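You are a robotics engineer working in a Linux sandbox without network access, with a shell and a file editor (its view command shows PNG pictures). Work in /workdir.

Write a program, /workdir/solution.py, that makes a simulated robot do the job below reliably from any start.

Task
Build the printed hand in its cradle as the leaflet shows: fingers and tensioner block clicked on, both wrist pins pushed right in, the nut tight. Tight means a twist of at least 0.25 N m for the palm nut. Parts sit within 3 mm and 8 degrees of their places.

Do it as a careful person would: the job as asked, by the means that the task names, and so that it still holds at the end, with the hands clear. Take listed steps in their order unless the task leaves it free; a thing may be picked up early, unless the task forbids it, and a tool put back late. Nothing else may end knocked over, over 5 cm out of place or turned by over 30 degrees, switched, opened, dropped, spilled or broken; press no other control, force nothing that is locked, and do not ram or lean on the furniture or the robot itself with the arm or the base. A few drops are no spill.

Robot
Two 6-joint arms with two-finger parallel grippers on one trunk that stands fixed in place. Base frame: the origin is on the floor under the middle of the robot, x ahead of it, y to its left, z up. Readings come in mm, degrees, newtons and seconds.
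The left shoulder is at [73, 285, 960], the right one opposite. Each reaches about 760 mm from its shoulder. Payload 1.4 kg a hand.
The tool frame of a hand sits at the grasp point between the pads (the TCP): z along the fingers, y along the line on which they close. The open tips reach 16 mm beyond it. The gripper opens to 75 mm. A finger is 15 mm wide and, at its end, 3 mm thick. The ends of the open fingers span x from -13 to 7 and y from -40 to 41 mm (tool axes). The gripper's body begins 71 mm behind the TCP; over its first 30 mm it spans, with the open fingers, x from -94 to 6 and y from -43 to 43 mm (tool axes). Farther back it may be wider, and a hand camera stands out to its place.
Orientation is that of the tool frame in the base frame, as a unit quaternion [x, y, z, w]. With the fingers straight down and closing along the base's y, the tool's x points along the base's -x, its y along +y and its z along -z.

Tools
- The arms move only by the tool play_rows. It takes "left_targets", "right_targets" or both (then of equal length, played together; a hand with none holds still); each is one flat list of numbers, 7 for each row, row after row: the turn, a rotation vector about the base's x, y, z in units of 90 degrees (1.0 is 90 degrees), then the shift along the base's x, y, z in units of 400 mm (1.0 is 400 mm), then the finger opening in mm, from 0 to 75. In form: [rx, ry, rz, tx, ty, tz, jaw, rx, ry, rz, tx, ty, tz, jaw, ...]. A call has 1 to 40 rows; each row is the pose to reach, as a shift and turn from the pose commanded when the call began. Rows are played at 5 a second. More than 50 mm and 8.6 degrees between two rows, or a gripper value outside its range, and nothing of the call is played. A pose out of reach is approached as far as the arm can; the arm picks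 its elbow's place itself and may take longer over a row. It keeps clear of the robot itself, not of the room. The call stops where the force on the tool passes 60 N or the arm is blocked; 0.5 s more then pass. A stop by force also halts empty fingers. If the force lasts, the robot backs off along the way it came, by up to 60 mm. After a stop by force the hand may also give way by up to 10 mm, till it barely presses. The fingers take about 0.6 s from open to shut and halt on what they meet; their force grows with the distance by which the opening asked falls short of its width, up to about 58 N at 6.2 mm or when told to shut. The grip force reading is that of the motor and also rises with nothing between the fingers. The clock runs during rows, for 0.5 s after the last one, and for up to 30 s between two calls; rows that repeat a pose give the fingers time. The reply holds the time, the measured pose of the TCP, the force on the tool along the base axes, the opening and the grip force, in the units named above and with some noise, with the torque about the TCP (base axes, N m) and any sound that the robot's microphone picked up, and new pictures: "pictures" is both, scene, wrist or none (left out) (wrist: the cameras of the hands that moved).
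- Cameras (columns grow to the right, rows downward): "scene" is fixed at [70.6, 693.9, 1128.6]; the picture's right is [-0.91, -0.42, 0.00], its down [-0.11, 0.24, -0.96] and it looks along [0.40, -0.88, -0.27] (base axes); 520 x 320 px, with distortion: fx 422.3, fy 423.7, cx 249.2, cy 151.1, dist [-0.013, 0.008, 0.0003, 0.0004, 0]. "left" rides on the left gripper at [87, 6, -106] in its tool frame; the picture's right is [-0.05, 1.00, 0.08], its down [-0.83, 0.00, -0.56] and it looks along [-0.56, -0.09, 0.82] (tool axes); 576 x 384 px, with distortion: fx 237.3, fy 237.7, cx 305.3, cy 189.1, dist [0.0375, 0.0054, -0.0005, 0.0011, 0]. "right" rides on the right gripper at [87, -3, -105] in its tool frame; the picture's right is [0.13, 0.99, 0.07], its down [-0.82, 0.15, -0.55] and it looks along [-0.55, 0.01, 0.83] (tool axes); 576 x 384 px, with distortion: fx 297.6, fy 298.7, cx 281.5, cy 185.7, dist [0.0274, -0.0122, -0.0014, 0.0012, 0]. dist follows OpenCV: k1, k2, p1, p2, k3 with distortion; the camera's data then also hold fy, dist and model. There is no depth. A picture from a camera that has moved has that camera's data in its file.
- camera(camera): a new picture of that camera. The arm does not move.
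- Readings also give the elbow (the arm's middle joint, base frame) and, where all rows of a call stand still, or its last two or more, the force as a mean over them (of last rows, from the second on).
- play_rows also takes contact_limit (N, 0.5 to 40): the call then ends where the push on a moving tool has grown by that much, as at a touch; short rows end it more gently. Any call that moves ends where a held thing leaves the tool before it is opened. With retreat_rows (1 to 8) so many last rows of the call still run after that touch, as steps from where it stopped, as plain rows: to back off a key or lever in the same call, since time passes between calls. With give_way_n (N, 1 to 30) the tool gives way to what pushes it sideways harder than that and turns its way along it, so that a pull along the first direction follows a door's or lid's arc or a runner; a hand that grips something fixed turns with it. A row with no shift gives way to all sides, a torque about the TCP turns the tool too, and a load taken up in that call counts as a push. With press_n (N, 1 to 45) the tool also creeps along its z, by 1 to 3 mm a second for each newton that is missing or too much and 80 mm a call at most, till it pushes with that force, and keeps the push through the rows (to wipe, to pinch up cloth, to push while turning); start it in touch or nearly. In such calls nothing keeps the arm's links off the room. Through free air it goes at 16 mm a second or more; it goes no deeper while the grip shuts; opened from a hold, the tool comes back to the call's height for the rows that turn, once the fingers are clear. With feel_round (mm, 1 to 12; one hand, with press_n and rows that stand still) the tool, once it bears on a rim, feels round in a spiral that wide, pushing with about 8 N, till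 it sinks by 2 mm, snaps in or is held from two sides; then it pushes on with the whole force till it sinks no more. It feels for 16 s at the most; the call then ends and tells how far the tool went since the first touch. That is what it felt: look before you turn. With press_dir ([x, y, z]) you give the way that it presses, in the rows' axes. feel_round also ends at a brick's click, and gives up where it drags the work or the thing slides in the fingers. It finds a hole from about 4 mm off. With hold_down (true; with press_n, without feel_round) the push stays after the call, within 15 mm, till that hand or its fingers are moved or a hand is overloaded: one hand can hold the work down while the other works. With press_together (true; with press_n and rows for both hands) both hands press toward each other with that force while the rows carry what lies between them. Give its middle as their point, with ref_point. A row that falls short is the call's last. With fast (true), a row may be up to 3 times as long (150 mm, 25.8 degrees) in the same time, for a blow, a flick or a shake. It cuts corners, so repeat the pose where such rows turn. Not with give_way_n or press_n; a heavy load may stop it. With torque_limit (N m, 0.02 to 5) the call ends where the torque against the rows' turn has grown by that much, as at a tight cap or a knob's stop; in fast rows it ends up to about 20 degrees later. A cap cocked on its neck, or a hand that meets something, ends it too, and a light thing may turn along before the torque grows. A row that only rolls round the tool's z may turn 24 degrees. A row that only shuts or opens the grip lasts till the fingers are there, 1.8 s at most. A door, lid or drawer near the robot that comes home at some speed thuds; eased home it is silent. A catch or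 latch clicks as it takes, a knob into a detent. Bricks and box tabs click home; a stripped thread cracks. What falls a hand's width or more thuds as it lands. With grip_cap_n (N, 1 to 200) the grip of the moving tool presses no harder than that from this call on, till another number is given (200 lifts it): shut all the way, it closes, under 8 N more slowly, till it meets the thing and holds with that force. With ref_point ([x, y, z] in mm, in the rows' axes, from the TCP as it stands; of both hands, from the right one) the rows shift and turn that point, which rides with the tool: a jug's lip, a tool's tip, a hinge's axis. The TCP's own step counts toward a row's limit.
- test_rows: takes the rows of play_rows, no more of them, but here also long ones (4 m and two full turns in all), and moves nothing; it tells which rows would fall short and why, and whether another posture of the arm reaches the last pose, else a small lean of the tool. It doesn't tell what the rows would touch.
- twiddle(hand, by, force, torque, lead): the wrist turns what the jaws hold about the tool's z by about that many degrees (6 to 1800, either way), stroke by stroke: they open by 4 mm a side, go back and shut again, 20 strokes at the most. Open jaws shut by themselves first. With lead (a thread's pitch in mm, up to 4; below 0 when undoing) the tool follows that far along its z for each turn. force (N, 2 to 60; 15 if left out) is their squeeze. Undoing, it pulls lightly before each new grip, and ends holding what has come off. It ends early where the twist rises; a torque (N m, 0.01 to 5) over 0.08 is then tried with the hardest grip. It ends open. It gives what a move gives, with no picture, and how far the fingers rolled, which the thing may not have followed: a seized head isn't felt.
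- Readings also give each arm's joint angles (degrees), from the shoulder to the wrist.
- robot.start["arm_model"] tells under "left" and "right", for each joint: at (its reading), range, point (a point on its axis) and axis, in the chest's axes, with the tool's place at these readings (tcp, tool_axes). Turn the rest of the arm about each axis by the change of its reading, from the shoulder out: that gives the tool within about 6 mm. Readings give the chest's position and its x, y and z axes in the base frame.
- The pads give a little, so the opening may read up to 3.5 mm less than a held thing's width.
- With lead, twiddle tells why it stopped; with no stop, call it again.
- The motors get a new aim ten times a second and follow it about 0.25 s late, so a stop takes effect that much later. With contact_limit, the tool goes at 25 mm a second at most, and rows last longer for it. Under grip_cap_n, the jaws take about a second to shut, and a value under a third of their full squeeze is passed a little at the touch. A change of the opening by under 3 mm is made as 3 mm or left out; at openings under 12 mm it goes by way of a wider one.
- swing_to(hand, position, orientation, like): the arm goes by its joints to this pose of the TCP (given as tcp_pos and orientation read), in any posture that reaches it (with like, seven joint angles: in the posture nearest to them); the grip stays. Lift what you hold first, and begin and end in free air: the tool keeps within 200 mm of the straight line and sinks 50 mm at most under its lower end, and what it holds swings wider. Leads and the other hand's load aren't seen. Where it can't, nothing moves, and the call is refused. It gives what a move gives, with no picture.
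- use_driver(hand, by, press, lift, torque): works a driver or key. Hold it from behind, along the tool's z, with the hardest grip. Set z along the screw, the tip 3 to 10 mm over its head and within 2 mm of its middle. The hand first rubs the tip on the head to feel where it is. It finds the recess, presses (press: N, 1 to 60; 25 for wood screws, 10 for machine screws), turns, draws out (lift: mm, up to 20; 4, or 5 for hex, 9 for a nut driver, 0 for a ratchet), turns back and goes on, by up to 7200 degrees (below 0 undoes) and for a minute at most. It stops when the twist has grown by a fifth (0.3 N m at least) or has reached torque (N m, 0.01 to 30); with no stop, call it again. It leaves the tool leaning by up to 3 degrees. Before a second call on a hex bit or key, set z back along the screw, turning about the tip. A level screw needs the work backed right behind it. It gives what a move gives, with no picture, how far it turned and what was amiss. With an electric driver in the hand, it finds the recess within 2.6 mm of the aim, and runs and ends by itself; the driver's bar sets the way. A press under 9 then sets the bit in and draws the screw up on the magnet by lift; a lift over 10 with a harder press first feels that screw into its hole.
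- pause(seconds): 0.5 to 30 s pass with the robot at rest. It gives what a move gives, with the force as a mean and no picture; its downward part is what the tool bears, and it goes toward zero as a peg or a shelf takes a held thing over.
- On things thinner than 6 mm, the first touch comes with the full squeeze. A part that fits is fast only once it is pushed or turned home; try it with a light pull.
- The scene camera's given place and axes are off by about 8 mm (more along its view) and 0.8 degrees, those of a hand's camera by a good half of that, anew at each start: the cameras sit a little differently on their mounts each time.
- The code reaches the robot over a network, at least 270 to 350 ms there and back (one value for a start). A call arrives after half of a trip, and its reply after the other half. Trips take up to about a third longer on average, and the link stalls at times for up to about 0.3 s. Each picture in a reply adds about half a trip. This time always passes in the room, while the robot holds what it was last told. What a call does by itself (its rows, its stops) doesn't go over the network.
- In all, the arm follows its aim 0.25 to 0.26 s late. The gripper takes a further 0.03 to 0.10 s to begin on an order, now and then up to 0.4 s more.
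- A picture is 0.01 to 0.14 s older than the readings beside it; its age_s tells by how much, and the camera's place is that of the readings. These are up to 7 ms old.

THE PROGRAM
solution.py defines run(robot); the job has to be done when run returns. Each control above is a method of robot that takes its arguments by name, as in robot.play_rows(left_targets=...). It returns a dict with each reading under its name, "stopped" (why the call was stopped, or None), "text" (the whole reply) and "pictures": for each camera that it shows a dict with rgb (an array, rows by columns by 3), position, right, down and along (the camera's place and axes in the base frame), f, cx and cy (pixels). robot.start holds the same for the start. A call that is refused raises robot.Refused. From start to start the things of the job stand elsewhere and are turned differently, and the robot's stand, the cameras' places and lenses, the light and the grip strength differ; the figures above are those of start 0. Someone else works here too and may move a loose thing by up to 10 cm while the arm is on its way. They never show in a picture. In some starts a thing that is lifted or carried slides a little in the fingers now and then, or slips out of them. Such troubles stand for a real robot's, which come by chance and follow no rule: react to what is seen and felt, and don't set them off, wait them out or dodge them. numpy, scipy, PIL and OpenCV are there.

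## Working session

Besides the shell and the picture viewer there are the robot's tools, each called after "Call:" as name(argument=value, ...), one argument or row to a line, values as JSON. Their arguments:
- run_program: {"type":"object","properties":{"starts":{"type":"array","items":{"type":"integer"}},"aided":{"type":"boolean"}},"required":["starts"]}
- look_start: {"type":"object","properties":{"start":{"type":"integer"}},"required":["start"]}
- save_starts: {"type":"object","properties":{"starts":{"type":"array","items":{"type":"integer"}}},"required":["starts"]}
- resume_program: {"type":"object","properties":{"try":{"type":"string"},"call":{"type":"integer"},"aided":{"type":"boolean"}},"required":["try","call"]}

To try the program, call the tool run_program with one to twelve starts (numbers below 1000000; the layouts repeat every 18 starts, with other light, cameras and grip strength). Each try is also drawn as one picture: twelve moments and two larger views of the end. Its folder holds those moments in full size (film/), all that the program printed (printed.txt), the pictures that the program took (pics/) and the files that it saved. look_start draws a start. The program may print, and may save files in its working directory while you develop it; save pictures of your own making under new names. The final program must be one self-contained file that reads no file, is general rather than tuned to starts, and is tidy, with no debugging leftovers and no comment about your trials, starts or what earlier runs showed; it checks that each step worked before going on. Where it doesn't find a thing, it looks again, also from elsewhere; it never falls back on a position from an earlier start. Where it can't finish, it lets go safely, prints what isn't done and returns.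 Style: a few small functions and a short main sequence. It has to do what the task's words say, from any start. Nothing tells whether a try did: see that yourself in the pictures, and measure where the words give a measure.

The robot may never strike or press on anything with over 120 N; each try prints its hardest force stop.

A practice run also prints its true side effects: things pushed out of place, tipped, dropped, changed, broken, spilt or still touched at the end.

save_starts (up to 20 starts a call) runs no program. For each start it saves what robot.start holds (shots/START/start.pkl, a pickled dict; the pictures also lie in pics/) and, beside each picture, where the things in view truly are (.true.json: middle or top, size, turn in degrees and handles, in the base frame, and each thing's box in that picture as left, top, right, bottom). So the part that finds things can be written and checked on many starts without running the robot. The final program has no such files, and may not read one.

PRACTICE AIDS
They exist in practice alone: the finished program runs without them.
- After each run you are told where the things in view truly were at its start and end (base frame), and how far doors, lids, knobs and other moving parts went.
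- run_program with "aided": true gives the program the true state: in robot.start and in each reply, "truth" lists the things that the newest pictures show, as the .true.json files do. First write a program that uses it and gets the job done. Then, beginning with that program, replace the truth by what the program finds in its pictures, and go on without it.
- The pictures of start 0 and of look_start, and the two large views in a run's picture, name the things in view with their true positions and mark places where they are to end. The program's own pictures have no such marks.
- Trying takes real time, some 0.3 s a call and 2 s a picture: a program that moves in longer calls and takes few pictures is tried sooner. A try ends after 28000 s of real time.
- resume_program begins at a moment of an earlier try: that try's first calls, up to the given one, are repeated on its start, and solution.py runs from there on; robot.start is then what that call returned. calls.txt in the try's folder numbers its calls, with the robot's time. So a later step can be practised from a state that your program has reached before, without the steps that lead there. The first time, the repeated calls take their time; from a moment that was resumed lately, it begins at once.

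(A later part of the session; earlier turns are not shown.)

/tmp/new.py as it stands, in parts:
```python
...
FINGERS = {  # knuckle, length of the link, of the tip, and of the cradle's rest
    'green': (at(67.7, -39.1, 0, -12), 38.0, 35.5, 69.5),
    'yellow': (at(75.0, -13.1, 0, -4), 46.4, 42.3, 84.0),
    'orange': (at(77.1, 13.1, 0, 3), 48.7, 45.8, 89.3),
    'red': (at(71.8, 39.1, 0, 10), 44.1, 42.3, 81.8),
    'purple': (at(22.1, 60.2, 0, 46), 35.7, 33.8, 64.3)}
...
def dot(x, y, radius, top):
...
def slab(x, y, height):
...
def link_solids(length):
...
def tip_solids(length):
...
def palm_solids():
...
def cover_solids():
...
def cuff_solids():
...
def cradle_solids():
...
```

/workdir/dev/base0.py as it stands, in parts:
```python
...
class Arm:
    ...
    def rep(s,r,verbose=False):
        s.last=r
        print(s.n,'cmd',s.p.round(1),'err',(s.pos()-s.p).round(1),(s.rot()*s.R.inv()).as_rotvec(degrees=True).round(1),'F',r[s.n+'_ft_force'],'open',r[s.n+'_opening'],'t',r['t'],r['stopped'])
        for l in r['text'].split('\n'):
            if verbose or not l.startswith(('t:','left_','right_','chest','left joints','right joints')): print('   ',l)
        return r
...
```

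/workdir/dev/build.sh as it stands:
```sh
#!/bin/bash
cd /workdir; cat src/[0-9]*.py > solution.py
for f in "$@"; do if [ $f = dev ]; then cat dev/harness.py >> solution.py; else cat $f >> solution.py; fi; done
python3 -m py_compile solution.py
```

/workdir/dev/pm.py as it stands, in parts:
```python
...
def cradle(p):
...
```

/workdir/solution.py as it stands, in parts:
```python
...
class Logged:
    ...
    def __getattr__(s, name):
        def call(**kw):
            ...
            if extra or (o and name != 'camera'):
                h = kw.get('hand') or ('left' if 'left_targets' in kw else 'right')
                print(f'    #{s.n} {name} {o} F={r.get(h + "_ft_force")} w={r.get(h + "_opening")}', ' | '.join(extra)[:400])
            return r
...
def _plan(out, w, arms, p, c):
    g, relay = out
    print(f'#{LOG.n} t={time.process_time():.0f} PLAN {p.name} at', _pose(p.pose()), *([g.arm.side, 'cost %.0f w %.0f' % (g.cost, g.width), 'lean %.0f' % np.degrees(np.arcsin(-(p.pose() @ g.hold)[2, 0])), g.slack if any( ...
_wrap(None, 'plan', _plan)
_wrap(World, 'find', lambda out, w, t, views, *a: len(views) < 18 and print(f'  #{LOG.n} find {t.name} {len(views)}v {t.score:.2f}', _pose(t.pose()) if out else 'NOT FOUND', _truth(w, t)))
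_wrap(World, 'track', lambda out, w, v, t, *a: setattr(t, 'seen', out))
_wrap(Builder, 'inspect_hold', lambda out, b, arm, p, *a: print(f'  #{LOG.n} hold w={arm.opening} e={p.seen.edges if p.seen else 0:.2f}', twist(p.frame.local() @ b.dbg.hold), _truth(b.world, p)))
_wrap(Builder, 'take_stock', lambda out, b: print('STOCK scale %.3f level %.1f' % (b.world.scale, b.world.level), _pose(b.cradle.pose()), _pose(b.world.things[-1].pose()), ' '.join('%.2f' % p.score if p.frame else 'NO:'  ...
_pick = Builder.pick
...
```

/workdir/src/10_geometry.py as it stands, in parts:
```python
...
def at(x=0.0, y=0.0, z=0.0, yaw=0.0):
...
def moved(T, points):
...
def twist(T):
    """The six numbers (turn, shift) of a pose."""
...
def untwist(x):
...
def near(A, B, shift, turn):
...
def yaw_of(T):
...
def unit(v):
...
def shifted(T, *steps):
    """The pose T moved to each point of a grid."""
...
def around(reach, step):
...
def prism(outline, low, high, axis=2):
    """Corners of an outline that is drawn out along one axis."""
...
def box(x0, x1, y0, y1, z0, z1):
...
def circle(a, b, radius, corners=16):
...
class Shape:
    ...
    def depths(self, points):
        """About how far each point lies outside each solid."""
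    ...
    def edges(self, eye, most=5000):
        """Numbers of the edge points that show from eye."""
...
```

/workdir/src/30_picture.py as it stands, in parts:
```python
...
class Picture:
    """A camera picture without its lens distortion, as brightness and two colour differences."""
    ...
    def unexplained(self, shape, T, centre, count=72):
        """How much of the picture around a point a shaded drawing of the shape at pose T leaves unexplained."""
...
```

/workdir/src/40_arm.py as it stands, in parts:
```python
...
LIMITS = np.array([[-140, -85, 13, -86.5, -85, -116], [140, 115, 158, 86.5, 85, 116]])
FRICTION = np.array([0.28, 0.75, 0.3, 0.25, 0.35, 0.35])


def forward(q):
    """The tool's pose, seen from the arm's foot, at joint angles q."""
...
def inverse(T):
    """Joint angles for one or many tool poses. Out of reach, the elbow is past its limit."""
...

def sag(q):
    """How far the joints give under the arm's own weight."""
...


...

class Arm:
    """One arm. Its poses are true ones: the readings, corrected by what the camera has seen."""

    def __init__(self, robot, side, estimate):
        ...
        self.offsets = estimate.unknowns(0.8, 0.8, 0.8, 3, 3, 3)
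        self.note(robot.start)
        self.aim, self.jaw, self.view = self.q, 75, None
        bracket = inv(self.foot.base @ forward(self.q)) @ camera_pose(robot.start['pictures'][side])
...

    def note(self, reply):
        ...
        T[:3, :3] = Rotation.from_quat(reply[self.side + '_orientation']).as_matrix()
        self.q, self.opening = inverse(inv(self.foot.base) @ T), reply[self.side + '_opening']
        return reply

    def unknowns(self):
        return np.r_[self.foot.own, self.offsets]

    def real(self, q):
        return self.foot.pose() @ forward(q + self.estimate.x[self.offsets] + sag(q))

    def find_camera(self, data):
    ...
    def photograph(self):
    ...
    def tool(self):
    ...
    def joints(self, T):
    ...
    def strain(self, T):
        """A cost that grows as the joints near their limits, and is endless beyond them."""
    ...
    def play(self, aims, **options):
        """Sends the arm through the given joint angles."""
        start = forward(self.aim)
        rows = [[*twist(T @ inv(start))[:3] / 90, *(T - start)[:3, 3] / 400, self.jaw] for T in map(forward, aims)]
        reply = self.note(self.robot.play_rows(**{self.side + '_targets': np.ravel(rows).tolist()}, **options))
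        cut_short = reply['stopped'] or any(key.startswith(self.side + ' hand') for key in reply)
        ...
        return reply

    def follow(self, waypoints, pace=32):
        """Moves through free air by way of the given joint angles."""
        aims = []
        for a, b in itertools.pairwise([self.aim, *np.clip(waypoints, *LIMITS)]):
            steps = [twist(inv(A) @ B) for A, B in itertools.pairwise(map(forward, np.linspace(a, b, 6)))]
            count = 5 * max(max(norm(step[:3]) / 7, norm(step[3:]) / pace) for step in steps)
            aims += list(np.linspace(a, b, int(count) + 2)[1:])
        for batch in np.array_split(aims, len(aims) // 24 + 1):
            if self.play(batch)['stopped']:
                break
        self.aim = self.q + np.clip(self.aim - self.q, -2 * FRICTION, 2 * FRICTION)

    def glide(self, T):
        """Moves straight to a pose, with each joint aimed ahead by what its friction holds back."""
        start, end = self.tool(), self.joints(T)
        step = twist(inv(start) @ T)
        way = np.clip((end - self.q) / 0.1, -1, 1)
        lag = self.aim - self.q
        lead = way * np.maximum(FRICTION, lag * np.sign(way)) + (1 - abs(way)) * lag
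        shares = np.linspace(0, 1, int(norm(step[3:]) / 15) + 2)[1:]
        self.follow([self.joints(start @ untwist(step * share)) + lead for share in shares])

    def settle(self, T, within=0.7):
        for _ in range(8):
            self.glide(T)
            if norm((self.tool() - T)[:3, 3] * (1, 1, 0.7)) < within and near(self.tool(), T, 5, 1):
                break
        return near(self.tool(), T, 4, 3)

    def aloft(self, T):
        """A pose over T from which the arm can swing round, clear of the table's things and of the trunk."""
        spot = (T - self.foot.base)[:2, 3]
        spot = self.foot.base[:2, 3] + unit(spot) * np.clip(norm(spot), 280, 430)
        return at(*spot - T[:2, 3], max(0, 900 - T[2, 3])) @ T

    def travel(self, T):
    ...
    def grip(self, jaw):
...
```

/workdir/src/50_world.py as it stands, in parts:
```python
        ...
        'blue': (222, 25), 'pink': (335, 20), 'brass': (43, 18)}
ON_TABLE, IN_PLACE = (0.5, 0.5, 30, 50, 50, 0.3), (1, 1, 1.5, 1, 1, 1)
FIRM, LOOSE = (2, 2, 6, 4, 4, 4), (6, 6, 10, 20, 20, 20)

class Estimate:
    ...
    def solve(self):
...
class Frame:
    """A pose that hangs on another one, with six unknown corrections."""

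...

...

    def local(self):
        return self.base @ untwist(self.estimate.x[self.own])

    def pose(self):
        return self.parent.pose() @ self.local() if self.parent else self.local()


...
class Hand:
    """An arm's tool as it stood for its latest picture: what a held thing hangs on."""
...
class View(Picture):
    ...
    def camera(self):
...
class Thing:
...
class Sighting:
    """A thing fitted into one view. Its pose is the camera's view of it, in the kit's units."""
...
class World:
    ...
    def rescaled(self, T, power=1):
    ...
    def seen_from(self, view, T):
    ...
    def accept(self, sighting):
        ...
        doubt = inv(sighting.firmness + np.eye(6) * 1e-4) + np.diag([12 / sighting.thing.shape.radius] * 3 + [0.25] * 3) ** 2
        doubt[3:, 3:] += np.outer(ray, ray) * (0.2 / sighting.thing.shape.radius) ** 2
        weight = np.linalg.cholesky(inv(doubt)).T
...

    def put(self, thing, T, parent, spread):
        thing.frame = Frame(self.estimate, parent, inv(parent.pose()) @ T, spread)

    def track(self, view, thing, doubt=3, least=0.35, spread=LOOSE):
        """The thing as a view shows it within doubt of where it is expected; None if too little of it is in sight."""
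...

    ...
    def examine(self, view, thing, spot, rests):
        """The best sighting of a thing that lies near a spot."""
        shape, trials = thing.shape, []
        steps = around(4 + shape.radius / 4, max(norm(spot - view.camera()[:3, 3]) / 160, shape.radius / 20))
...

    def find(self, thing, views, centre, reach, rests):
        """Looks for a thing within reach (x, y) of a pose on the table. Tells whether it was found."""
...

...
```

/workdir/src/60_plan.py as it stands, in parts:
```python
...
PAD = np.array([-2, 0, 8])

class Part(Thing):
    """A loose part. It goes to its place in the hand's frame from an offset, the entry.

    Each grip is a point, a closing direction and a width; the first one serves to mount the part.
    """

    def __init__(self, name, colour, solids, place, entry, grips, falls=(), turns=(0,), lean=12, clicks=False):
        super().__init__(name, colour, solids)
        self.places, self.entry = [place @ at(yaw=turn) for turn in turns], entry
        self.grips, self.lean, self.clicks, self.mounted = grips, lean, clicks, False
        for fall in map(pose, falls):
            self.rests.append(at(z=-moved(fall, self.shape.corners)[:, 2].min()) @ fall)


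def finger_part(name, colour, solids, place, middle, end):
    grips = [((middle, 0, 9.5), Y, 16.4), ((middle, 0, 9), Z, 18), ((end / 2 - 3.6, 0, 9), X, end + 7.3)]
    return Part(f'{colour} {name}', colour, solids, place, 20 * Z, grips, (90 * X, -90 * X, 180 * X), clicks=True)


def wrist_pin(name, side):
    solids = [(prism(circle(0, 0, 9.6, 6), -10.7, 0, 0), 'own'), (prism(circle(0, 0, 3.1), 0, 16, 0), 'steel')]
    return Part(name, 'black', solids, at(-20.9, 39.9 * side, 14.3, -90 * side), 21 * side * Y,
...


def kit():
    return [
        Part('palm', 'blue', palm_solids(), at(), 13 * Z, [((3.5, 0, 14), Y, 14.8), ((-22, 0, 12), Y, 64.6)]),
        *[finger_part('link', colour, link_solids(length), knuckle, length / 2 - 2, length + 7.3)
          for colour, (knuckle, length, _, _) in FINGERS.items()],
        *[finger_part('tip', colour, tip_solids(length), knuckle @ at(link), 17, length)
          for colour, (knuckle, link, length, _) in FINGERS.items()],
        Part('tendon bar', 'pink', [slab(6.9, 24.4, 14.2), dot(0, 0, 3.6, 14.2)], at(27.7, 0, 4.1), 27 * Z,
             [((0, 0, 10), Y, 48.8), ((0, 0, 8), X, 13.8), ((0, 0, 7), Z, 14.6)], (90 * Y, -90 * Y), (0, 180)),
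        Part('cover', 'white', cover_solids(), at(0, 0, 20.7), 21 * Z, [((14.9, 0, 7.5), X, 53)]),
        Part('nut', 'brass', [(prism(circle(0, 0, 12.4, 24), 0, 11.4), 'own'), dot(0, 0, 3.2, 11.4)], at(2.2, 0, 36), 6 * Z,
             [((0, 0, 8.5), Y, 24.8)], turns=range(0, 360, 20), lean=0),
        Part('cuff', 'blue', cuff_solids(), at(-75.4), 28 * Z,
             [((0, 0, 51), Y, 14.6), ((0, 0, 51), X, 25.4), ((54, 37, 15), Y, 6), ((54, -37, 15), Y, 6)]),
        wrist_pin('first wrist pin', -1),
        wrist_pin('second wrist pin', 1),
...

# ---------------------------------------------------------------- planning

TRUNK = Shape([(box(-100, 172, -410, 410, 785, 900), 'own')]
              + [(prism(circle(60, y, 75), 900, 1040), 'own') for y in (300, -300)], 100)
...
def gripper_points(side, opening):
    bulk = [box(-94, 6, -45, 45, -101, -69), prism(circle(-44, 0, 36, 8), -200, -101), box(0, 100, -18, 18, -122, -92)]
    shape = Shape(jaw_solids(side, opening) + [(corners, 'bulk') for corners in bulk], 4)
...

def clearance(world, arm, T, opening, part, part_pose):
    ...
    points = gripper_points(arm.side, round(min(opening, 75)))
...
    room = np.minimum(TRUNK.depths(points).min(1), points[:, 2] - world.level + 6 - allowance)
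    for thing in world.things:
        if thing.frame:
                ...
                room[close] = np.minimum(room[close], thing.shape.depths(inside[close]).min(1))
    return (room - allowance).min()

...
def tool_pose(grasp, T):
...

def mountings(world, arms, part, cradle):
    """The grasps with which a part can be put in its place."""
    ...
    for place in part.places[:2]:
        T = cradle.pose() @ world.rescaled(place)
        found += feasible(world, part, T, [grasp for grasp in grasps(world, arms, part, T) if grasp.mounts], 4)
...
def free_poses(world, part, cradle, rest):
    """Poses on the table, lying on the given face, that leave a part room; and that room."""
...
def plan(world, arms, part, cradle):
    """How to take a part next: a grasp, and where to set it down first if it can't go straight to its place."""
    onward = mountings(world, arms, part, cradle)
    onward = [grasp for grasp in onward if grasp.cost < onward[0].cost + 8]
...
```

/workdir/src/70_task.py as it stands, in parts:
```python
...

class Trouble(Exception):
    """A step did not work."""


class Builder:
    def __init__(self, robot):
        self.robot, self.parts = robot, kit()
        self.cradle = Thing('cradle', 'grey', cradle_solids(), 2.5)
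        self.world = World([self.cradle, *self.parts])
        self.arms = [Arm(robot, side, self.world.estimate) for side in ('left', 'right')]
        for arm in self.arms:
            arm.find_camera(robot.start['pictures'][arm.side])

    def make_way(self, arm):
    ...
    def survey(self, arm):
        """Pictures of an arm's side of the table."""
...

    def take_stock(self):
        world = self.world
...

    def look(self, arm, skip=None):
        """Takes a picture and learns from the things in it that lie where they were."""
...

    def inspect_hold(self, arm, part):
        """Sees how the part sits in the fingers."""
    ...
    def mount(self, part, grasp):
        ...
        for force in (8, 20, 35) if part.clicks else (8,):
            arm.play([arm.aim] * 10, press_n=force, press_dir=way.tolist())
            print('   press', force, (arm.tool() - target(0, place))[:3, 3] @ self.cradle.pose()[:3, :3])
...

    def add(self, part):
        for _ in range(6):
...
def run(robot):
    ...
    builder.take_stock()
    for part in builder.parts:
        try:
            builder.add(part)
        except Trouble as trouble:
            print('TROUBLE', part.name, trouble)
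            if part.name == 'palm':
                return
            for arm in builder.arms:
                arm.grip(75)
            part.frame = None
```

```bash
cd /workdir && cp -r src /tmp/src_v1 && python3 - <<'E'
def edit(path,*pairs):
    s=open(path).read()
    for old,new in pairs:
        if isinstance(old,tuple):
            a=s.index(old[0]); b=s.index(old[1],a) if old[1] else len(s); s=s[:a]+new+s[b:]
        else:
            assert s.count(old)==1,(path,old,s.count(old)); s=s.replace(old,new)
    open(path,'w').write(s)
import inspect
open('dev/ed.py','w').write('''def edit(path,*pairs):
    path='/workdir/'+path; s=open(path).read()
    for old,new in pairs:
        if isinstance(old,tuple):
            a=s.index(old[0]); b=s.index(old[1],a) if old[1] else len(s); s=s[:a]+new+s[b:]
        else:
            assert s.count(old)==1,(path,old,s.count(old)); s=s.replace(old,new)
    open(path,'w').write(s)
''')
edit('src/40_arm.py',
("FRICTION = np.array([0.28, 0.75, 0.3, 0.25, 0.35, 0.35])\n",
"""STIFFNESS = np.array([80, 80, 80, 10, 10, 10]) * np.pi / 180  # N m a degree
FRICTION = np.array([0.28, 0.85, 0.45, 0.35, 0.35, 0.35])  # how far a moving joint trails its aim
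TAKE_UP = np.array([0.3, 0.12, 0.15, 0.2, 0.3, 0.3])  # the turn over which its friction changes sides
"""),
("def sag(q):",'''def torques(q, force, point):
    """The joint torques that put out a force at a point, both given in the tool's frame."""
    return np.array([moved(inv(forward(q)) @ forward(q + step), point) - point
                     for step in np.degrees(np.eye(6) / 1000)]) @ force


def sag(q):'''),
("""        self.note(robot.start)
""","""        self.q, self.drag, self.bias = np.zeros((3, 6))
        self.note(robot.start)
"""),
("""        self.q, self.opening = inverse(inv(self.foot.base) @ T), reply[self.side + '_opening']
        return reply
""","""        q = inverse(inv(self.foot.base) @ T)
        self.q, self.drag, self.opening = q, self.drags([q])[0], reply[self.side + '_opening']
        return reply

    def drags(self, path):
        \"\"\"How far friction holds each joint back along a path from here.\"\"\"
        drags = [self.drag]
        for turn in np.diff([self.q, *path], axis=0):
            drags.append(drags[-1] + (np.sign(turn) * FRICTION - drags[-1]) * (1 - np.exp(-abs(turn) / TAKE_UP)))
        return np.array(drags[1:])
"""),
(("    def follow(","    def aloft("),'''    def follow(self, waypoints, pace=32):
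        """Moves through free air by way of the given joint angles, each aimed ahead by what holds it back."""
        path = []
        for a, b in itertools.pairwise([self.q, *np.clip(waypoints, *LIMITS)]):
            steps = [twist(inv(A) @ B) for A, B in itertools.pairwise(map(forward, np.linspace(a, b, 6)))]
            count = 5 * max(max(norm(step[:3]) / 7, norm(step[3:]) / pace) for step in steps)
            path += list(np.linspace(a, b, int(count) + 2)[1:])
        for batch in np.array_split(path + self.drags(path) + self.bias, len(path) // 24 + 1):
            if self.play(batch)['stopped']:
                raise Trouble('the arm was stopped on its way')
        surprise = self.aim - self.q - self.drag - self.bias
        self.bias = self.bias + np.where(abs(surprise) > 1, 1, 0.6) * surprise

    def glide(self, T):
        start = self.tool()
        step = twist(inv(start) @ T)
        shares = np.linspace(0, 1, int(norm(step[3:]) / 12) + 2)[1:]
        self.follow([self.joints(start @ untwist(step * share)) for share in shares])

    def settle(self, T, within):
        """Moves to a pose till the tool is within the given distance, or distances along x, y and z."""
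        for _ in range(8):
            if norm((self.tool() - T)[:3, 3] / within) < 1 and near(self.tool(), T, 9, 1):
                break
            self.glide(T)

    def press(self, T, force=(0, 0, 0), point=(0, 0, 0), rows=4):
        """Moves to a pose where the tool may touch something, and pushes at a point of the tool's frame."""
        q = self.joints(T)
        push = torques(q, force @ T[:3, :3], point) / STIFFNESS
        return self.play(np.linspace(self.aim, q + self.drags([q])[0] + self.bias + push, rows + 1)[1:])

'''),
('''        start = forward(self.aim)
        rows = [[*twist(T @ inv(start))[:3] / 90, *(T - start)[:3, 3] / 400, self.jaw] for T in map(forward, aims)]
''','''        start, poses = forward(self.aim), []
        for a, b in itertools.pairwise([self.aim, *aims]):
            step = twist(inv(forward(a)) @ forward(b))
            poses += map(forward, np.linspace(a, b, int(max(norm(step[:3]) / 8.3, norm(step[3:]) / 45)) + 2)[1:])
        rows = [[*twist(T @ inv(start))[:3] / 90, *(T - start)[:3, 3] / 400, self.jaw] for T in poses]
'''),
("class Arm:",'''class Trouble(Exception):
    """A step did not work."""


class Arm:'''))
edit('src/50_world.py',
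("ON_TABLE, IN_PLACE = (0.5, 0.5, 30, 50, 50, 0.3), (1, 1, 1.5, 1, 1, 1)\nFIRM, LOOSE = (2, 2, 6, 4, 4, 4), (6, 6, 10, 20, 20, 20)",
 "ON_TABLE, IN_PLACE = (0.5, 0.5, 30, 50, 50, 0.3), (0.4, 0.4, 1.5, 1.5, 1, 0.4)\nGRIPPED, SLIPPED = (2, 3, 2, 1, 0.7, 1), (3, 15, 3, 6, 1, 6)\nFIRM, LOOSE = (4, 4, 5, 5, 5, 5), (6, 6, 10, 20, 20, 20)"),
(('    """A pose that hangs on another one','    def unknowns(self):\n        return np.r_[self.parent'),'''    """A pose that hangs on another one, with six unknown corrections about a pivot."""

    def __init__(self, estimate, parent, base, spread, pivot=None):
        self.estimate, self.parent, self.base, self.own = estimate, parent, base, estimate.unknowns(*spread)
        self.pivot = base if pivot is None else at(*pivot)
        self.beyond = inv(self.pivot) @ base

'''),
("return self.base @ untwist(self.estimate.x[self.own])","return self.pivot @ untwist(self.estimate.x[self.own]) @ self.beyond"),
("""    def pose(self):
        return self.frame.pose()
""","""    def unknowns(self):
        return self.frame.unknowns()

    def pose(self):
        return self.frame.pose()
"""),
("(0.2 / sighting.thing.shape.radius) ** 2","(0.6 / sighting.thing.shape.radius) ** 2"),
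(("    def put(self","    def track("),'''    def put(self, thing, T, parent, spread, pivot=None):
        """Hangs a thing on a parent at about pose T. The spread is meant along the parent's axes."""
        local = inv(parent.pose()) @ T
        thing.frame = Frame(self.estimate, parent, local, spread, local[:3, 3] if pivot is None else pivot)

'''),
(("        shape, trials = thing.shape, []","    def find(self"),'''        shape, sightings = thing.shape, []
        steps = around(4 + shape.radius / 4, max(norm(spot - view.camera()[:3, 3]) / 160, shape.radius / 20))
        for rest in rests:
            lying, scores, guesses = self.rescaled(at(*-moved(rest, shape.middle)[:2]) @ rest), [], []
            for yaw in range(0, 360, 10):
                poses = self.seen_from(view, shifted(at(*spot[:2], self.level, yaw) @ lying, steps, steps))
                agreement = view.agreement(shape, poses, shape.edges(inv(poses[len(poses) // 2])[:3, 3], 200), 1.2)
                scores.append(agreement.max())
                guesses.append(poses[agreement.argmax()])
            peaks = scores * (scores >= np.maximum(np.roll(scores, 1), np.roll(scores, -1)))
            sightings += [Sighting(view, thing, guesses[i], shape.edges(inv(guesses[i])[:3, 3], 600))
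                          for i in np.argsort(-peaks)[:3]]
        best = max(sightings, key=lambda sighting: sighting.score)
        return min((sighting for sighting in sightings if sighting is best or sighting.score > 0.7 * best.score),
                   key=lambda sighting: view.unexplained(shape, sighting.pose, moved(best.pose, shape.middle)))

'''))
edit('src/60_plan.py',
(("class Part(Thing):","# ---------------------------------------------------------------- planning"),'''class Part(Thing):
    """A loose part. It goes to its place on a base from an offset, the entry, where it may first touch.

    Each grip is a point, a closing direction and a width; the first one serves to mount the part.
    """

    def __init__(self, name, colour, solids, base, place, entry, grips, falls=(), turns=(0,), lean=12, clicks=False):
        super().__init__(name, colour, solids)
        self.base, self.places, self.entry = base, [place @ at(yaw=turn) for turn in turns], entry
        self.grips, self.lean, self.clicks, self.mounted = grips, lean, clicks, False
        for fall in map(pose, falls):
            self.rests.append(at(z=-moved(fall, self.shape.corners)[:, 2].min()) @ fall)


def finger_part(name, colour, solids, base, place, middle, end):
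    grips = [((middle, 0, 9.5), Y, 16.4), ((middle, 0, 9), Z, 18), ((end / 2 - 3.6, 0, 9), X, end + 7.3)]
    return Part(f'{colour} {name}', colour, solids, base, place, 13 * Z, grips, (90 * X, -90 * X, 180 * X), clicks=True)


def wrist_pin(name, cuff, side):
    solids = [(prism(circle(0, 0, 9.6, 6), -10.7, 0, 0), 'own'), (prism(circle(0, 0, 3.1), 0, 16, 0), 'steel')]
    return Part(name, 'black', solids, cuff, at(54.5, 39.9 * side, 14.3, -90 * side), 16 * side * Y,
                [((-12.5, 0, 0), Y, 19.2), ((3, 0, 0), X, 27.5)], [-90 * Y], lean=-24, clicks=True)


def kit(cradle):
    palm = Part('palm', 'blue', palm_solids(), cradle, at(), 8.5 * Z, [((3.5, 0, 14), Y, 14.8), ((-22, 0, 12), Y, 64.6)])
    links = [finger_part('link', colour, link_solids(length), palm, knuckle, length / 2 - 2, length + 7.3)
             for colour, (knuckle, length, _, _) in FINGERS.items()]
    tips = [finger_part('tip', link.colour, tip_solids(length), link, at(joint), 17, length)
            for link, (_, joint, length, _) in zip(links, FINGERS.values())]
    bar = Part('tendon bar', 'pink', [slab(6.9, 24.4, 14.2), dot(0, 0, 3.6, 14.2)], palm, at(27.7, 0, 4.1), 23 * Z,
               [((0, 0, 10), Y, 48.8), ((0, 0, 8), X, 13.8), ((0, 0, 7), Z, 14.6)], (90 * Y, -90 * Y), (0, 180))
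    cover = Part('cover', 'white', cover_solids(), palm, at(0, 0, 20.7), 16.6 * Z, [((14.9, 0, 7.5), X, 53)])
    nut = Part('nut', 'brass', [(prism(circle(0, 0, 12.4, 24), 0, 11.4), 'own'), dot(0, 0, 3.2, 11.4)], palm,
               at(2.2, 0, 37.3), 1 * Z, [((0, 0, 8.5), Y, 24.8)], turns=range(0, 360, 20), lean=0)
    cuff = Part('cuff', 'blue', cuff_solids(), palm, at(-75.4), 24 * Z,
                [((0, 0, 51), Y, 14.6), ((0, 0, 51), X, 25.4), ((54, 37, 15), Y, 6), ((54, -37, 15), Y, 6)])
    pins = [wrist_pin('first wrist pin', cuff, -1), wrist_pin('second wrist pin', cuff, 1)]
    block = Part('tensioner block', 'white', [slab(20.2, 13.9, 15)], cuff, at(z=43.1), 9.5 * Z,
                 [((0, 0, 9.5), Y, 27.8), ((0, 0, 9), X, 40.4), ((0, 0, 7.5), Z, 15)], (90 * X, -90 * X), (0, 180), clicks=True)
    return [palm, *links, *tips, bar, cover, nut, cuff, *pins, block]


'''),
("box(-100, 172, -410, 410, 785, 900)","box(-100, 167, -440, 440, 788, 865)"),
("    bulk = [box(-94, 6, -45, 45, -101, -69), prism(circle(-44, 0, 36, 8), -200, -101), box(0, 100, -18, 18, -122, -92)]",
 "    bulk = [box(-94, 0, -45, 45, -90, -69), prism(circle(-44, 0, 36, 8), -200, -90), box(0, 100, -16, 16, -132, -108)]"),
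("""    allowance, points = 0.05 * norm((points - PAD) * (1, 0.3, 1), axis=1), moved(T, points)
    room = np.minimum(TRUNK.depths(points).min(1), points[:, 2] - world.level + 6 - allowance)
""","""    as_read = moved(arm.foot.base @ forward(arm.joints(T)), points)
    allowance, points = 0.05 * norm((points - PAD) * (1, 0.3, 1), axis=1), moved(T, points)
    room = points[:, 2] - world.level + 6 - allowance
"""),
("    return (room - allowance).min()","    return min((room - allowance).min(), TRUNK.depths(np.vstack([points, as_read])).min() / 3)"),
("def mountings(world, arms, part, cradle):","def mountings(world, arms, part):"),
("T = cradle.pose() @ world.rescaled(place)","T = part.base.pose() @ world.rescaled(place)"),
("onward = mountings(world, arms, part, cradle)","onward = mountings(world, arms, part)"))
edit('src/70_task.py',
(("class Trouble","class Builder"),""),
("""        self.robot, self.parts = robot, kit()
        self.cradle = Thing('cradle', 'grey', cradle_solids(), 2.5)
""","""        self.robot, self.cradle = robot, Thing('cradle', 'grey', cradle_solids(), 2.5)
        self.parts = kit(self.cradle)
"""),
(("    def look(self","    def add(self"),'''    def seat(self, part):
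        """Where a part belongs, turned the way that is nearest to how it is now."""
        return min((part.base.pose() @ self.world.rescaled(place) for place in part.places),
                   key=lambda T: norm((T - part.pose())[:3, :3]))

    def look(self, arm, skip=None):
        """Takes a picture and learns from the things in it that lie where they were."""
        world, view = self.world, arm.photograph()
        for thing in [self.cradle, *self.parts]:
            if thing.frame and thing is not skip:
                sighting = world.track(view, thing, 3, 0.1 if thing.shape.radius > 60 else 0.4, FIRM)
                if sighting and sighting.edges > 0.3:
                    world.accept(sighting)
        world.estimate.solve()
        return view

    def doubt_hand(self):
        """The parts that don't click have some play, so a touch may have moved them."""
        for part in self.parts:
            if part.mounted and not part.clicks:
                self.world.put(part, self.seat(part), part.base, IN_PLACE)

    def locate(self, part, spot):
        """Looks for a part: first from over the spot where it was, then all over the table."""
        world = self.world
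        arms = sorted(self.arms, key=lambda arm: norm(arm.foot.base[:3, 3] - spot))
        for arm in arms:
            if world.find(part, self.survey(arm), self.cradle.pose() @ at(85), (315, 660), part.rests):
                return
        raise Trouble('it was not found')

    def confirm(self, arm, part):
        """Looks at a part from nearby. Tells whether it lies as was thought."""
        world, middle = self.world, self.world.middle(part)
        view = self.look(arm, part)
        sighting = world.track(view, part, 7, 0.2, FIRM)
        if sighting and sighting.edges > 0.38 and sighting.colours > 0.1:
            world.put(part, part.pose(), world.table, ON_TABLE)
            world.accept(sighting)
            world.estimate.solve()
            return True
        if not world.find(part, [view], at(*middle), (130 + part.shape.radius,) * 2, part.rests):
            self.locate(part, middle)
        return False

    def inspect_hold(self, arm, part):
        """Sees how the part sits in the fingers, and returns the tool's pose in the part's frame."""
        world, view = self.world, self.look(arm, part)
        sighting = world.track(view, part, 6, 0.1, FIRM)
        if arm.opening < 2:
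            raise Trouble('it is not in the hand')
        if sighting and sighting.edges > 0.3:
            if not near(sighting.pose, world.seen_from(view, part.pose()), 6, 6):
                world.put(part, part.pose(), Hand(arm), SLIPPED, PAD)
            world.accept(sighting)
            world.estimate.solve()
        return inv(part.frame.local())

    def pick(self, part, grasp):
        """Tells whether the part was still there to be taken."""
        arm = grasp.arm
        self.make_way(arm)
        arm.jaw = 75
        T = tool_pose(grasp, part.pose())
        arm.travel(at(z=10) @ T @ at(*moved(inv(T), self.world.middle(part))[:2] - (8, 0), -55 - 0.4 * part.shape.radius))
        if not self.confirm(arm, part):
            return False
        arm.grip(grasp.width + 12)
        arm.settle(at(z=19) @ tool_pose(grasp, part.pose()), 4)
        if not self.confirm(arm, part):
            return False
        arm.settle(at(z=17) @ tool_pose(grasp, part.pose()), (2, 2, 5))
        arm.settle(tool_pose(grasp, part.pose()), 1.3)
        held = inv(arm.tool()) @ part.pose() @ grasp.hold
        held = pose(twist(held)[:3] * Y, moved(held, PAD) * (1, 0, 1)) @ at(*-PAD) @ inv(grasp.hold)
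        arm.grip(0)
        self.world.put(part, Hand(arm).pose() @ held, Hand(arm), GRIPPED, PAD)
        arm.glide(at(z=50) @ arm.tool())
        self.inspect_hold(arm, part)
        return True

    def set_down(self, part, grasp, T):
        arm = grasp.arm
        arm.travel(at(z=50) @ T @ inv(part.frame.local()))
        hold = self.inspect_hold(arm, part)
        arm.settle(at(z=5) @ T @ hold, 2.5)
        arm.press(T @ hold)
        self.let_go(arm, grasp.width + 12)
        self.world.put(part, T, self.world.table, ON_TABLE)

    def let_go(self, arm, opening):
        arm.grip(opening)
        arm.glide(at(z=50) @ arm.tool())

    def lower(self, arm, part, hold, start):
        """Brings a held part towards its place till it bears lightly on something. Returns how far off it is."""
        way, seat = part.base.pose()[:3, :3] @ unit(part.entry), self.seat(part)
        for depth in np.linspace(start, 0, int(start / 4) + 2)[1:]:
            arm.press(at(*way * depth) @ seat @ hold, rows=1)
            if (arm.tool() - seat @ hold)[:3, 3] @ way > depth + 4:
                break
        arm.press(at(*way * depth) @ seat @ hold, -4 * way, PAD)
        self.doubt_hand()
        self.inspect_hold(arm, part)
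        return (part.pose() - self.seat(part))[:3, 3]

    def click(self, arm, part):
        """Presses a part harder and harder. Tells whether it was heard to snap in."""
        way = part.base.pose()[:3, :3] @ unit(part.entry)
        T, point = self.seat(part) @ inv(part.frame.local()), (part.frame.local()[:3, 3] + PAD) / 2
        snapped = any('snap' in arm.press(T, -force * way, point).get('heard', '')
                      for force in range(8, 41 if part.entry[2] else 25, 4))
        arm.press(T, rows=6)
        return snapped

    def insert(self, arm, part):
        start = norm(part.entry) * self.world.scale + 3
        way, hold = part.base.pose()[:3, :3] @ unit(part.entry), self.inspect_hold(arm, part)
        for _ in range(5):
            arm.settle(at(*way * (start + 2)) @ self.seat(part) @ hold, 2)
            self.doubt_hand()
            hold = self.inspect_hold(arm, part)
            arm.settle(at(*way * start) @ self.seat(part) @ hold, 0.7 + 1.3 * abs(way))
            off = self.lower(arm, part, hold, start)
            hold = inv(part.frame.local())
            if part.clicks and off @ way < 7 and self.click(arm, part):
                return
            if not part.clicks and off @ way < 3.5 and norm(np.cross(off, way)) < 1.2:
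                return
            arm.press(at(*way * (start - off @ way)) @ arm.tool())
        raise Trouble('it did not go in')

    def mount(self, part, grasp):
        arm, world = grasp.arm, self.world
        poses = [part.base.pose() @ world.rescaled(at(*part.entry * 1.3) @ place) @ inv(part.frame.local()) for place in part.places]
        arm.travel(at(z=45) @ min(poses, key=lambda T: arm.strain(T) + abs(arm.joints(T)[5]) / 100))
        self.insert(arm, part)
        if part.name == 'nut':
            for _ in range(12):
                reply = arm.note(self.robot.twiddle(hand=arm.side, by=1800, force=15, torque=0.35, lead=2))
                self.robot.camera(camera=arm.side)
                if 'stop' in reply['text'].replace('stops so far', ''):
                    break
            arm.aim = arm.q + arm.bias
            arm.jaw = arm.opening
        else:
            arm.press(arm.tool())
        seat = self.seat(part)
        self.let_go(arm, max(arm.jaw, grasp.width + 6))
        world.put(part, seat, part.base, IN_PLACE)
        part.mounted = True
        arm.grip(75)
        self.doubt_hand()
        self.look(arm)

'''))
E
cat > dev/harness.py <<'E'


# ================= development harness
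import pickle, sys, time, traceback, zlib
np.set_printoptions(suppress=True, precision=1, linewidth=200)
_run = run
def _f(v, p=1): return '[' + ' '.join('%.*f' % (p, x) for x in v) + ']'
class Logged:
    def __init__(s, robot):
        s.r, s.start, s.Refused, s.n, s.truth = robot, robot.start, robot.Refused, 0, None
        s.f = None if getattr(robot, 'replay', 0) == 1 else open('log.pkl', 'wb'); s.put('start', {}, robot.start)
    def put(s, name, kw, r):
        if s.f: pickle.dump(zlib.compress(pickle.dumps((name, kw, r)), 1), s.f); s.f.flush()
    def __getattr__(s, name):
        def call(**kw):
            r = getattr(s.r, name)(**kw); s.n += 1; s.put(name, kw, r); s.last = r
            if r.get('truth') and r.get('pictures'): s.truth = r['truth']
            extra = [l for l in r['text'].split('\n') if not l.startswith(('t:', 'left_', 'right_', 'chest', 'left joints', 'right joints', 'picture', 'truth', 'stops so'))] if name != 'camera' else []
            o = {k: v for k, v in kw.items() if 'targets' not in k and k != 'press_dir'}
            if extra:
                h = kw.get('hand') or ('left' if 'left_targets' in kw else 'right')
                print(f'    #{s.n} {name} F={r.get(h + "_ft_force")} w={r.get(h + "_opening")}', ' | '.join(extra)[:300])
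            return r
        return call
def _wrap(owner, name, after):
    f = getattr(owner, name) if owner else globals()[name]
    def g(*a, **k):
        out = f(*a, **k); after(out, *a); return out
    setattr(owner, name, g) if owner else globals().__setitem__(name, g)
def _truth(w, p):
    if not LOG.truth or not p.frame: return ''
    m = w.middle(p); t = min(LOG.truth, key=lambda t: norm(np.array(t['centre']) - m) + 30 * (p.name.split()[-1] not in t['name']))
    return f"| true {_f(np.array(t['centre']) - m)} {t['yaw']:.0f} {t.get('tilt')}" if p.name.split()[-1] in t['name'] else ''
def _pose(T): return _f(np.r_[T[:3, 3], yaw_of(T), np.degrees(np.arccos(np.clip(T[2, 2], -1, 1)))], 0)
def _plan(out, w, arms, p, c):
    g, relay = out
    print(f'#{LOG.n} t={time.process_time():.0f} PLAN {p.name} at', _pose(p.pose()), *([g.arm.side, 'cost %.0f w %.0f' % (g.cost, g.width), 'lean %.0f' % np.degrees(np.arcsin(-(p.pose() @ g.hold)[2, 0])), g.slack if any(g.slack) else ''] if g else ['NONE']), '' if relay is None else f'relay {_pose(relay)}')
_wrap(None, 'plan', _plan)
_wrap(World, 'find', lambda out, w, t, views, *a: len(views) < 18 and print(f'  #{LOG.n} find {t.name} {len(views)}v {t.score:.2f}', _pose(t.pose()) if out else 'NOT FOUND', _truth(w, t)))
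def _track(out, w, v, t, *a):
    t.seen = out
    if out:
        a, b = moved(out.pose, t.shape.middle), moved(w.seen_from(v, t.pose()), t.shape.middle)
        t.news = 'e=%.2f c=%.2f lat %.1f ray %.1f rot %.1f' % (out.edges, out.colours, norm(np.cross(a, unit(b))), norm(a) - norm(b), norm(twist(inv(out.pose) @ w.seen_from(v, t.pose()))[:3]))
    else: t.news = 'unseen'
_wrap(World, 'track', _track)
_wrap(Builder, 'confirm', lambda out, b, arm, p: print(f'  #{LOG.n} confirm {out} {p.news}', _truth(b.world, p)))
_wrap(Builder, 'inspect_hold', lambda out, b, arm, p, *a: print(f'  #{LOG.n} hold w={arm.opening} {p.news}', _f(twist(p.frame.local() @ b.dbg.hold)), _truth(b.world, p)))
def _off(b, p): return _f(twist(inv(b.seat(p)) @ p.pose()))
_wrap(Builder, 'lower', lambda out, b, arm, p, *a: print(f'  #{LOG.n} LOWER {p.name}', _off(b, p), 'base', _off(b, p.base) if p.base is not b.cradle else ''))
_wrap(Builder, 'click', lambda out, b, arm, p, *a: print(f'  #{LOG.n} CLICK {p.name} {out}'))
_wrap(Builder, 'mount', lambda out, b, p, *a: print(f'  #{LOG.n} RESULT {p.name} {p.news}', _off(b, p), _truth(b.world, p)))
_wrap(Builder, 'take_stock', lambda out, b: print('STOCK scale %.3f level %.1f' % (b.world.scale, b.world.level), _pose(b.cradle.pose()), _pose(b.world.things[-1].pose()), ' '.join('%.2f' % p.score if p.frame else 'NO:' + p.name for p in b.parts)))
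_pick = Builder.pick
def _pick2(b, p, g): b.dbg = g; globals()['B'] = b; return _pick(b, p, g)
Builder.pick = _pick2
def run(robot):
    global LOG
    LOG = Logged(robot); out = sys.stdout
    if LOG.f: sys.stdout = open('log.txt', 'w', buffering=1)
    try: _run(LOG)
    except Exception: traceback.print_exc(file=sys.stdout)
    finally: sys.stdout = out
E
python3 - <<'E'
exec(open('dev/ed.py').read())
edit('src/70_task.py',(("    for part in builder.parts:\n        try",None),'''    for part in builder.parts:
        if part.base is not builder.cradle and not part.base.mounted:
            continue
        home = part.frame and part.pose()
        try:
            builder.add(part)
        except Trouble as trouble:
            print('TROUBLE', part.name, trouble)
            if part.frame and isinstance(part.frame.parent, Hand):
                g = builder.dbg
                poses, room = free_poses(builder.world, part, builder.cradle, part.rests[0])
                builder.set_down(part, g, poses[(g.arm.strain(poses @ g.hold) - np.minimum(room, 40) + 99 * (poses[:, 0, 3] < 300)).argmin()])
'''))
E
dev/build.sh dev; export OMP_NUM_THREADS=1 OPENBLAS_NUM_THREADS=1; (python3 dev/t_plan.py 18 19 20 22 23 24 > /tmp/o1 2>&1 &  python3 dev/t_plan.py 25 26 29 30 21 32 >/tmp/o2 2>&1; wait); cat /tmp/o1 /tmp/o2 | grep -E "STOCK|off truth|NONE|Error|line" | cut -c1-200
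```

```text
STOCK scale 0.981 level 743.5 [462 -270 763 7 0] [685 -208 744 2 0] 0.52 0.39 0.47 0.40 0.35 0.40 0.45 0.48 0.43 0.37 0.31 0.51 0.73 0.57 0.64 0.44 0.43 0.50
18 off truth: []
STOCK scale 0.879 level 741.7 [378 -289 759 7 0] [628 -313 741 10 0] 0.42 NO:green link 0.32 0.42 0.42 0.28 0.28 0.34 0.26 0.42 0.30 0.36 0.71 0.39 0.60 0.41 0.35 0.51
19 off truth: []
STOCK scale 0.875 level 749.1 [343 -350 766 -3 0] [550 -400 749 -0 0] 0.54 0.38 0.35 0.40 0.42 0.40 0.30 0.38 0.38 0.40 0.42 0.35 0.71 0.55 0.60 0.41 0.38 0.50
20 off truth: []
#0 t=176 PLAN purple tip at [184 -331 749 -1 0] NONE 
STOCK scale 0.924 level 734.6 [420 -349 753 -1 0] [662 -260 734 -4 0] 0.50 0.44 0.36 0.43 0.41 0.39 0.36 0.37 0.31 0.36 0.32 0.42 0.68 0.74 0.66 0.43 0.40 0.54
22 off truth: []
STOCK scale 0.951 level 733.4 [424 -322 752 3 0] [637 -348 733 10 0] 0.54 0.38 0.33 0.35 0.41 0.37 0.39 0.40 0.48 0.48 0.47 0.50 0.72 0.56 0.65 0.51 0.51 0.51
23 off truth: []
STOCK scale 0.883 level 749.0 [505 -247 766 3 0] [737 -264 749 2 0] 0.49 0.34 0.39 NO:orange link 0.44 0.40 0.34 0.41 0.34 0.48 NO:purple tip NO:tendon bar 0.70 0.47 0.59 0.48 0.47 0.50
24 off truth: []
STOCK scale 0.991 level 746.3 [436 237 766 -4 0] [687 269 746 -6 0] 0.59 0.49 0.43 0.49 0.42 0.46 0.37 0.45 0.38 0.44 0.40 0.47 0.73 0.55 0.61 0.50 0.49 0.55
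25 off truth: []
STOCK scale 0.931 level 735.7 [390 -281 754 3 0] [628 -285 736 6 0] 0.55 0.49 0.41 0.45 0.46 0.41 0.34 0.44 0.44 0.41 0.35 0.45 0.71 0.53 0.63 0.46 0.45 0.50
26 off truth: []
STOCK scale 0.934 level 736.7 [502 148 754 -6 0] [722 130 736 -1 0] 0.50 0.40 0.38 0.43 0.50 0.41 0.31 0.34 0.27 0.29 0.38 0.52 0.66 0.64 0.59 0.47 0.35 0.51
29 off truth: []
STOCK scale 0.943 level 744.5 [461 -114 764 6 0] [654 -177 744 7 0] 0.47 0.40 0.37 0.45 0.52 0.38 0.38 0.34 0.48 0.44 0.32 0.48 0.69 0.57 0.61 0.45 0.43 0.51
30 off truth: []
STOCK scale 0.875 level 733.0 [344 -353 750 -4 0] [555 -380 732 -3 0] 0.48 0.29 0.36 0.32 0.24 0.32 0.27 0.32 0.42 0.31 0.27 0.43 0.73 0.41 0.59 0.43 0.36 NO:tensioner block
21 off truth: []
#0 t=283 PLAN tendon bar at [183 -350 733 -85 0] NONE 
STOCK scale 0.898 level 742.0 [457 211 759 -2 0] [659 200 742 -8 0] NO:palm 0.37 0.43 0.45 0.46 0.37 0.35 0.33 0.39 0.36 0.31 NO:tendon bar 0.75 0.69 0.53 0.48 0.40 0.46
32 off truth: []
```

Call:
run_program(
  starts=[18,22,25],
  aided=true,
)

```text
start 18: the program ran to its end; ended at 2062 s after 1330 calls; force stops 0; side effects: none; picture: runs/012_start18/film.png
truly, at the start (base frame, mm): printed palm middle [301.0, -70.0, 761.0], turned -76.0 degrees; tendon bar middle [381.0, -658.0, 750.0], turned -165.0 degrees; palm cover middle [454.0, -21.0, 747.0], turned -97.0 degrees; forearm cuff middle [618.0, 162.0, 769.0], turned -154.0 degrees; wrist pin middle [435.0, -423.0, 751.0], turned 164.0 degrees; wrist pin middle [496.0, -397.0, 751.0], turned -48.0 degrees; thumb link middle [323.0, 97.0, 751.0], turned 57.0 degrees; thumb tip middle [618.0, -189.0, 751.0], turned 121.0 degrees; finger link middle [539.0, -462.0, 751.0], turned -23.0 degrees; finger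 tip middle [487.0, 114.0, 751.0], turned 56.0 degrees; finger link middle [416.0, -121.0, 751.0], turned 94.0 degrees; finger tip middle [477.0, -737.0, 751.0], turned -156.0 degrees; finger link middle [306.0, -442.0, 751.0], turned 136.0 degrees; finger tip middle [282.0, -330.0, 751.0], turned 168.0 degrees; finger link middle [616.0, -106.0, 751.0], turned 17.0 degrees; finger tip middle [565.0, 11.0, 751.0], turned -27.0 degrees
truly, at the end (base frame, mm): printed palm middle [486.0, -255.0, 782.0], turned -84.0 degrees; palm cover middle [477.0, -267.0, 789.0], turned -84.0 degrees; forearm cuff middle [396.0, -277.0, 790.0], turned -83.0 degrees; wrist pin middle [410.0, -436.0, 751.0], turned 45.0 degrees; wrist pin middle [513.0, -417.0, 751.0], turned -120.0 degrees; thumb link middle [490.0, -192.0, 772.0], turned -84.0 degrees; thumb tip middle [508.0, -169.0, 772.0], turned -84.0 degrees; finger link middle [530.0, -497.0, 751.0], turned -100.0 degrees; finger tip middle [487.0, 114.0, 751.0], turned 56.0 degrees; finger link middle [370.0, -57.0, 751.0], turned -18.0 degrees; finger tip middle [477.0, -737.0, 751.0], turned -156.0 degrees; finger link middle [392.0, 60.0, 751.0], turned -70.0 degrees; finger tip middle [282.0, -330.0, 751.0], turned 168.0 degrees; finger link middle [433.0, -502.0, 751.0], turned -80.0 degrees; finger tip middle [565.0, 11.0, 751.0], turned -27.0 degrees; palm nut middle [464.0, -269.0, 807.0], turned -19.0 degrees

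start 22: the program ran to its end; ended at 189 s after 99 calls; force stops 0; side effects: none; picture: runs/012_start22/film.png
truly, at the start (base frame, mm): printed palm middle [333.0, -132.0, 751.0], turned -114.0 degrees; tendon bar middle [477.0, -723.0, 740.0], turned 11.0 degrees; palm cover middle [441.0, -150.0, 738.0], turned -167.0 degrees; forearm cuff middle [503.0, 75.0, 758.0], turned -28.0 degrees; wrist pin middle [249.0, -320.0, 741.0], turned -95.0 degrees; wrist pin middle [480.0, -540.0, 741.0], turned -86.0 degrees; thumb link middle [347.0, -649.0, 742.0], turned 29.0 degrees; thumb tip middle [396.0, -587.0, 742.0], turned -146.0 degrees; finger link middle [237.0, -588.0, 742.0], turned 119.0 degrees; finger tip middle [543.0, -458.0, 742.0], turned -100.0 degrees; finger link middle [486.0, -25.0, 742.0], turned 104.0 degrees; finger tip middle [262.0, -414.0, 742.0], turned -25.0 degrees; finger link middle [446.0, -539.0, 742.0], turned 170.0 degrees; finger tip middle [574.0, -234.0, 742.0], turned 152.0 degrees; finger link middle [542.0, -109.0, 742.0], turned -150.0 degrees; finger tip middle [464.0, -483.0, 742.0], turned -63.0 degrees
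truly, at the end (base frame, mm): printed palm middle [444.0, -339.0, 771.0], turned -91.0 degrees; tendon bar middle [477.0, -723.0, 740.0], turned 11.0 degrees; palm cover middle [441.0, -150.0, 738.0], turned -167.0 degrees; forearm cuff middle [503.0, 75.0, 758.0], turned -28.0 degrees; wrist pin middle [249.0, -320.0, 741.0], turned -95.0 degrees; wrist pin middle [480.0, -540.0, 741.0], turned -86.0 degrees; thumb link middle [347.0, -649.0, 742.0], turned 29.0 degrees; thumb tip middle [396.0, -587.0, 742.0], turned -146.0 degrees; finger link middle [237.0, -588.0, 742.0], turned 119.0 degrees; finger tip middle [543.0, -458.0, 742.0], turned -100.0 degrees; finger link middle [486.0, -25.0, 742.0], turned 104.0 degrees; finger tip middle [262.0, -414.0, 742.0], turned -25.0 degrees; finger link middle [446.0, -539.0, 742.0], turned 170.0 degrees; finger link middle [537.0, -115.0, 742.0], turned -146.0 degrees; finger tip middle [464.0, -483.0, 742.0], turned -63.0 degrees; palm nut middle [270.0, 47.0, 739.0], turned 163.0 degrees

start 25: the program ran to its end; ended at 1660 s after 1137 calls; force stops 0; side effects: none; picture: runs/012_start25/film.png
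truly, at the start (base frame, mm): printed palm middle [414.0, 459.0, 764.0], turned 179.0 degrees; tendon bar middle [352.0, 36.0, 752.0], turned 95.0 degrees; palm cover middle [496.0, 575.0, 750.0], turned -6.0 degrees; forearm cuff middle [567.0, 650.0, 772.0], turned 78.0 degrees; wrist pin middle [443.0, 107.0, 753.0], turned 125.0 degrees; wrist pin middle [270.0, -13.0, 753.0], turned -49.0 degrees; thumb link middle [596.0, 154.0, 754.0], turned -89.0 degrees; thumb tip middle [391.0, 548.0, 754.0], turned 59.0 degrees; finger link middle [311.0, 553.0, 754.0], turned -124.0 degrees; finger tip middle [580.0, 84.0, 754.0], turned 154.0 degrees; finger link middle [289.0, -132.0, 754.0], turned -167.0 degrees; finger tip middle [294.0, 84.0, 754.0], turned 28.0 degrees; finger link middle [626.0, 247.0, 754.0], turned 33.0 degrees; finger tip middle [615.0, -30.0, 754.0], turned 42.0 degrees; finger link middle [270.0, 354.0, 754.0], turned 12.0 degrees; finger tip middle [636.0, 367.0, 754.0], turned -144.0 degrees
truly, at the end (base frame, mm): printed palm middle [281.0, 458.0, 764.0], turned -67.0 degrees; tendon bar middle [350.0, -40.0, 752.0], turned -58.0 degrees; palm cover middle [430.0, 641.0, 750.0], turned 75.0 degrees; forearm cuff middle [405.0, 474.0, 779.0], turned 55.0 degrees; wrist pin middle [443.0, 107.0, 753.0], turned 125.0 degrees; wrist pin middle [270.0, -13.0, 753.0], turned -49.0 degrees; thumb link middle [372.0, -122.0, 754.0], turned -134.0 degrees; thumb tip middle [383.0, 550.0, 754.0], turned 60.0 degrees; finger link middle [490.0, 423.0, 754.0], turned -100.0 degrees; finger tip middle [580.0, 84.0, 754.0], turned 154.0 degrees; finger link middle [430.0, 486.0, 754.0], turned -38.0 degrees; finger tip middle [294.0, 84.0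, 754.0], turned 28.0 degrees; finger link middle [429.0, 40.0, 754.0], turned -86.0 degrees; finger tip middle [615.0, -30.0, 754.0], turned 42.0 degrees; finger link middle [359.0, 430.0, 754.0], turned -68.0 degrees; finger tip middle [636.0, 367.0, 754.0], turned -144.0 degrees
```

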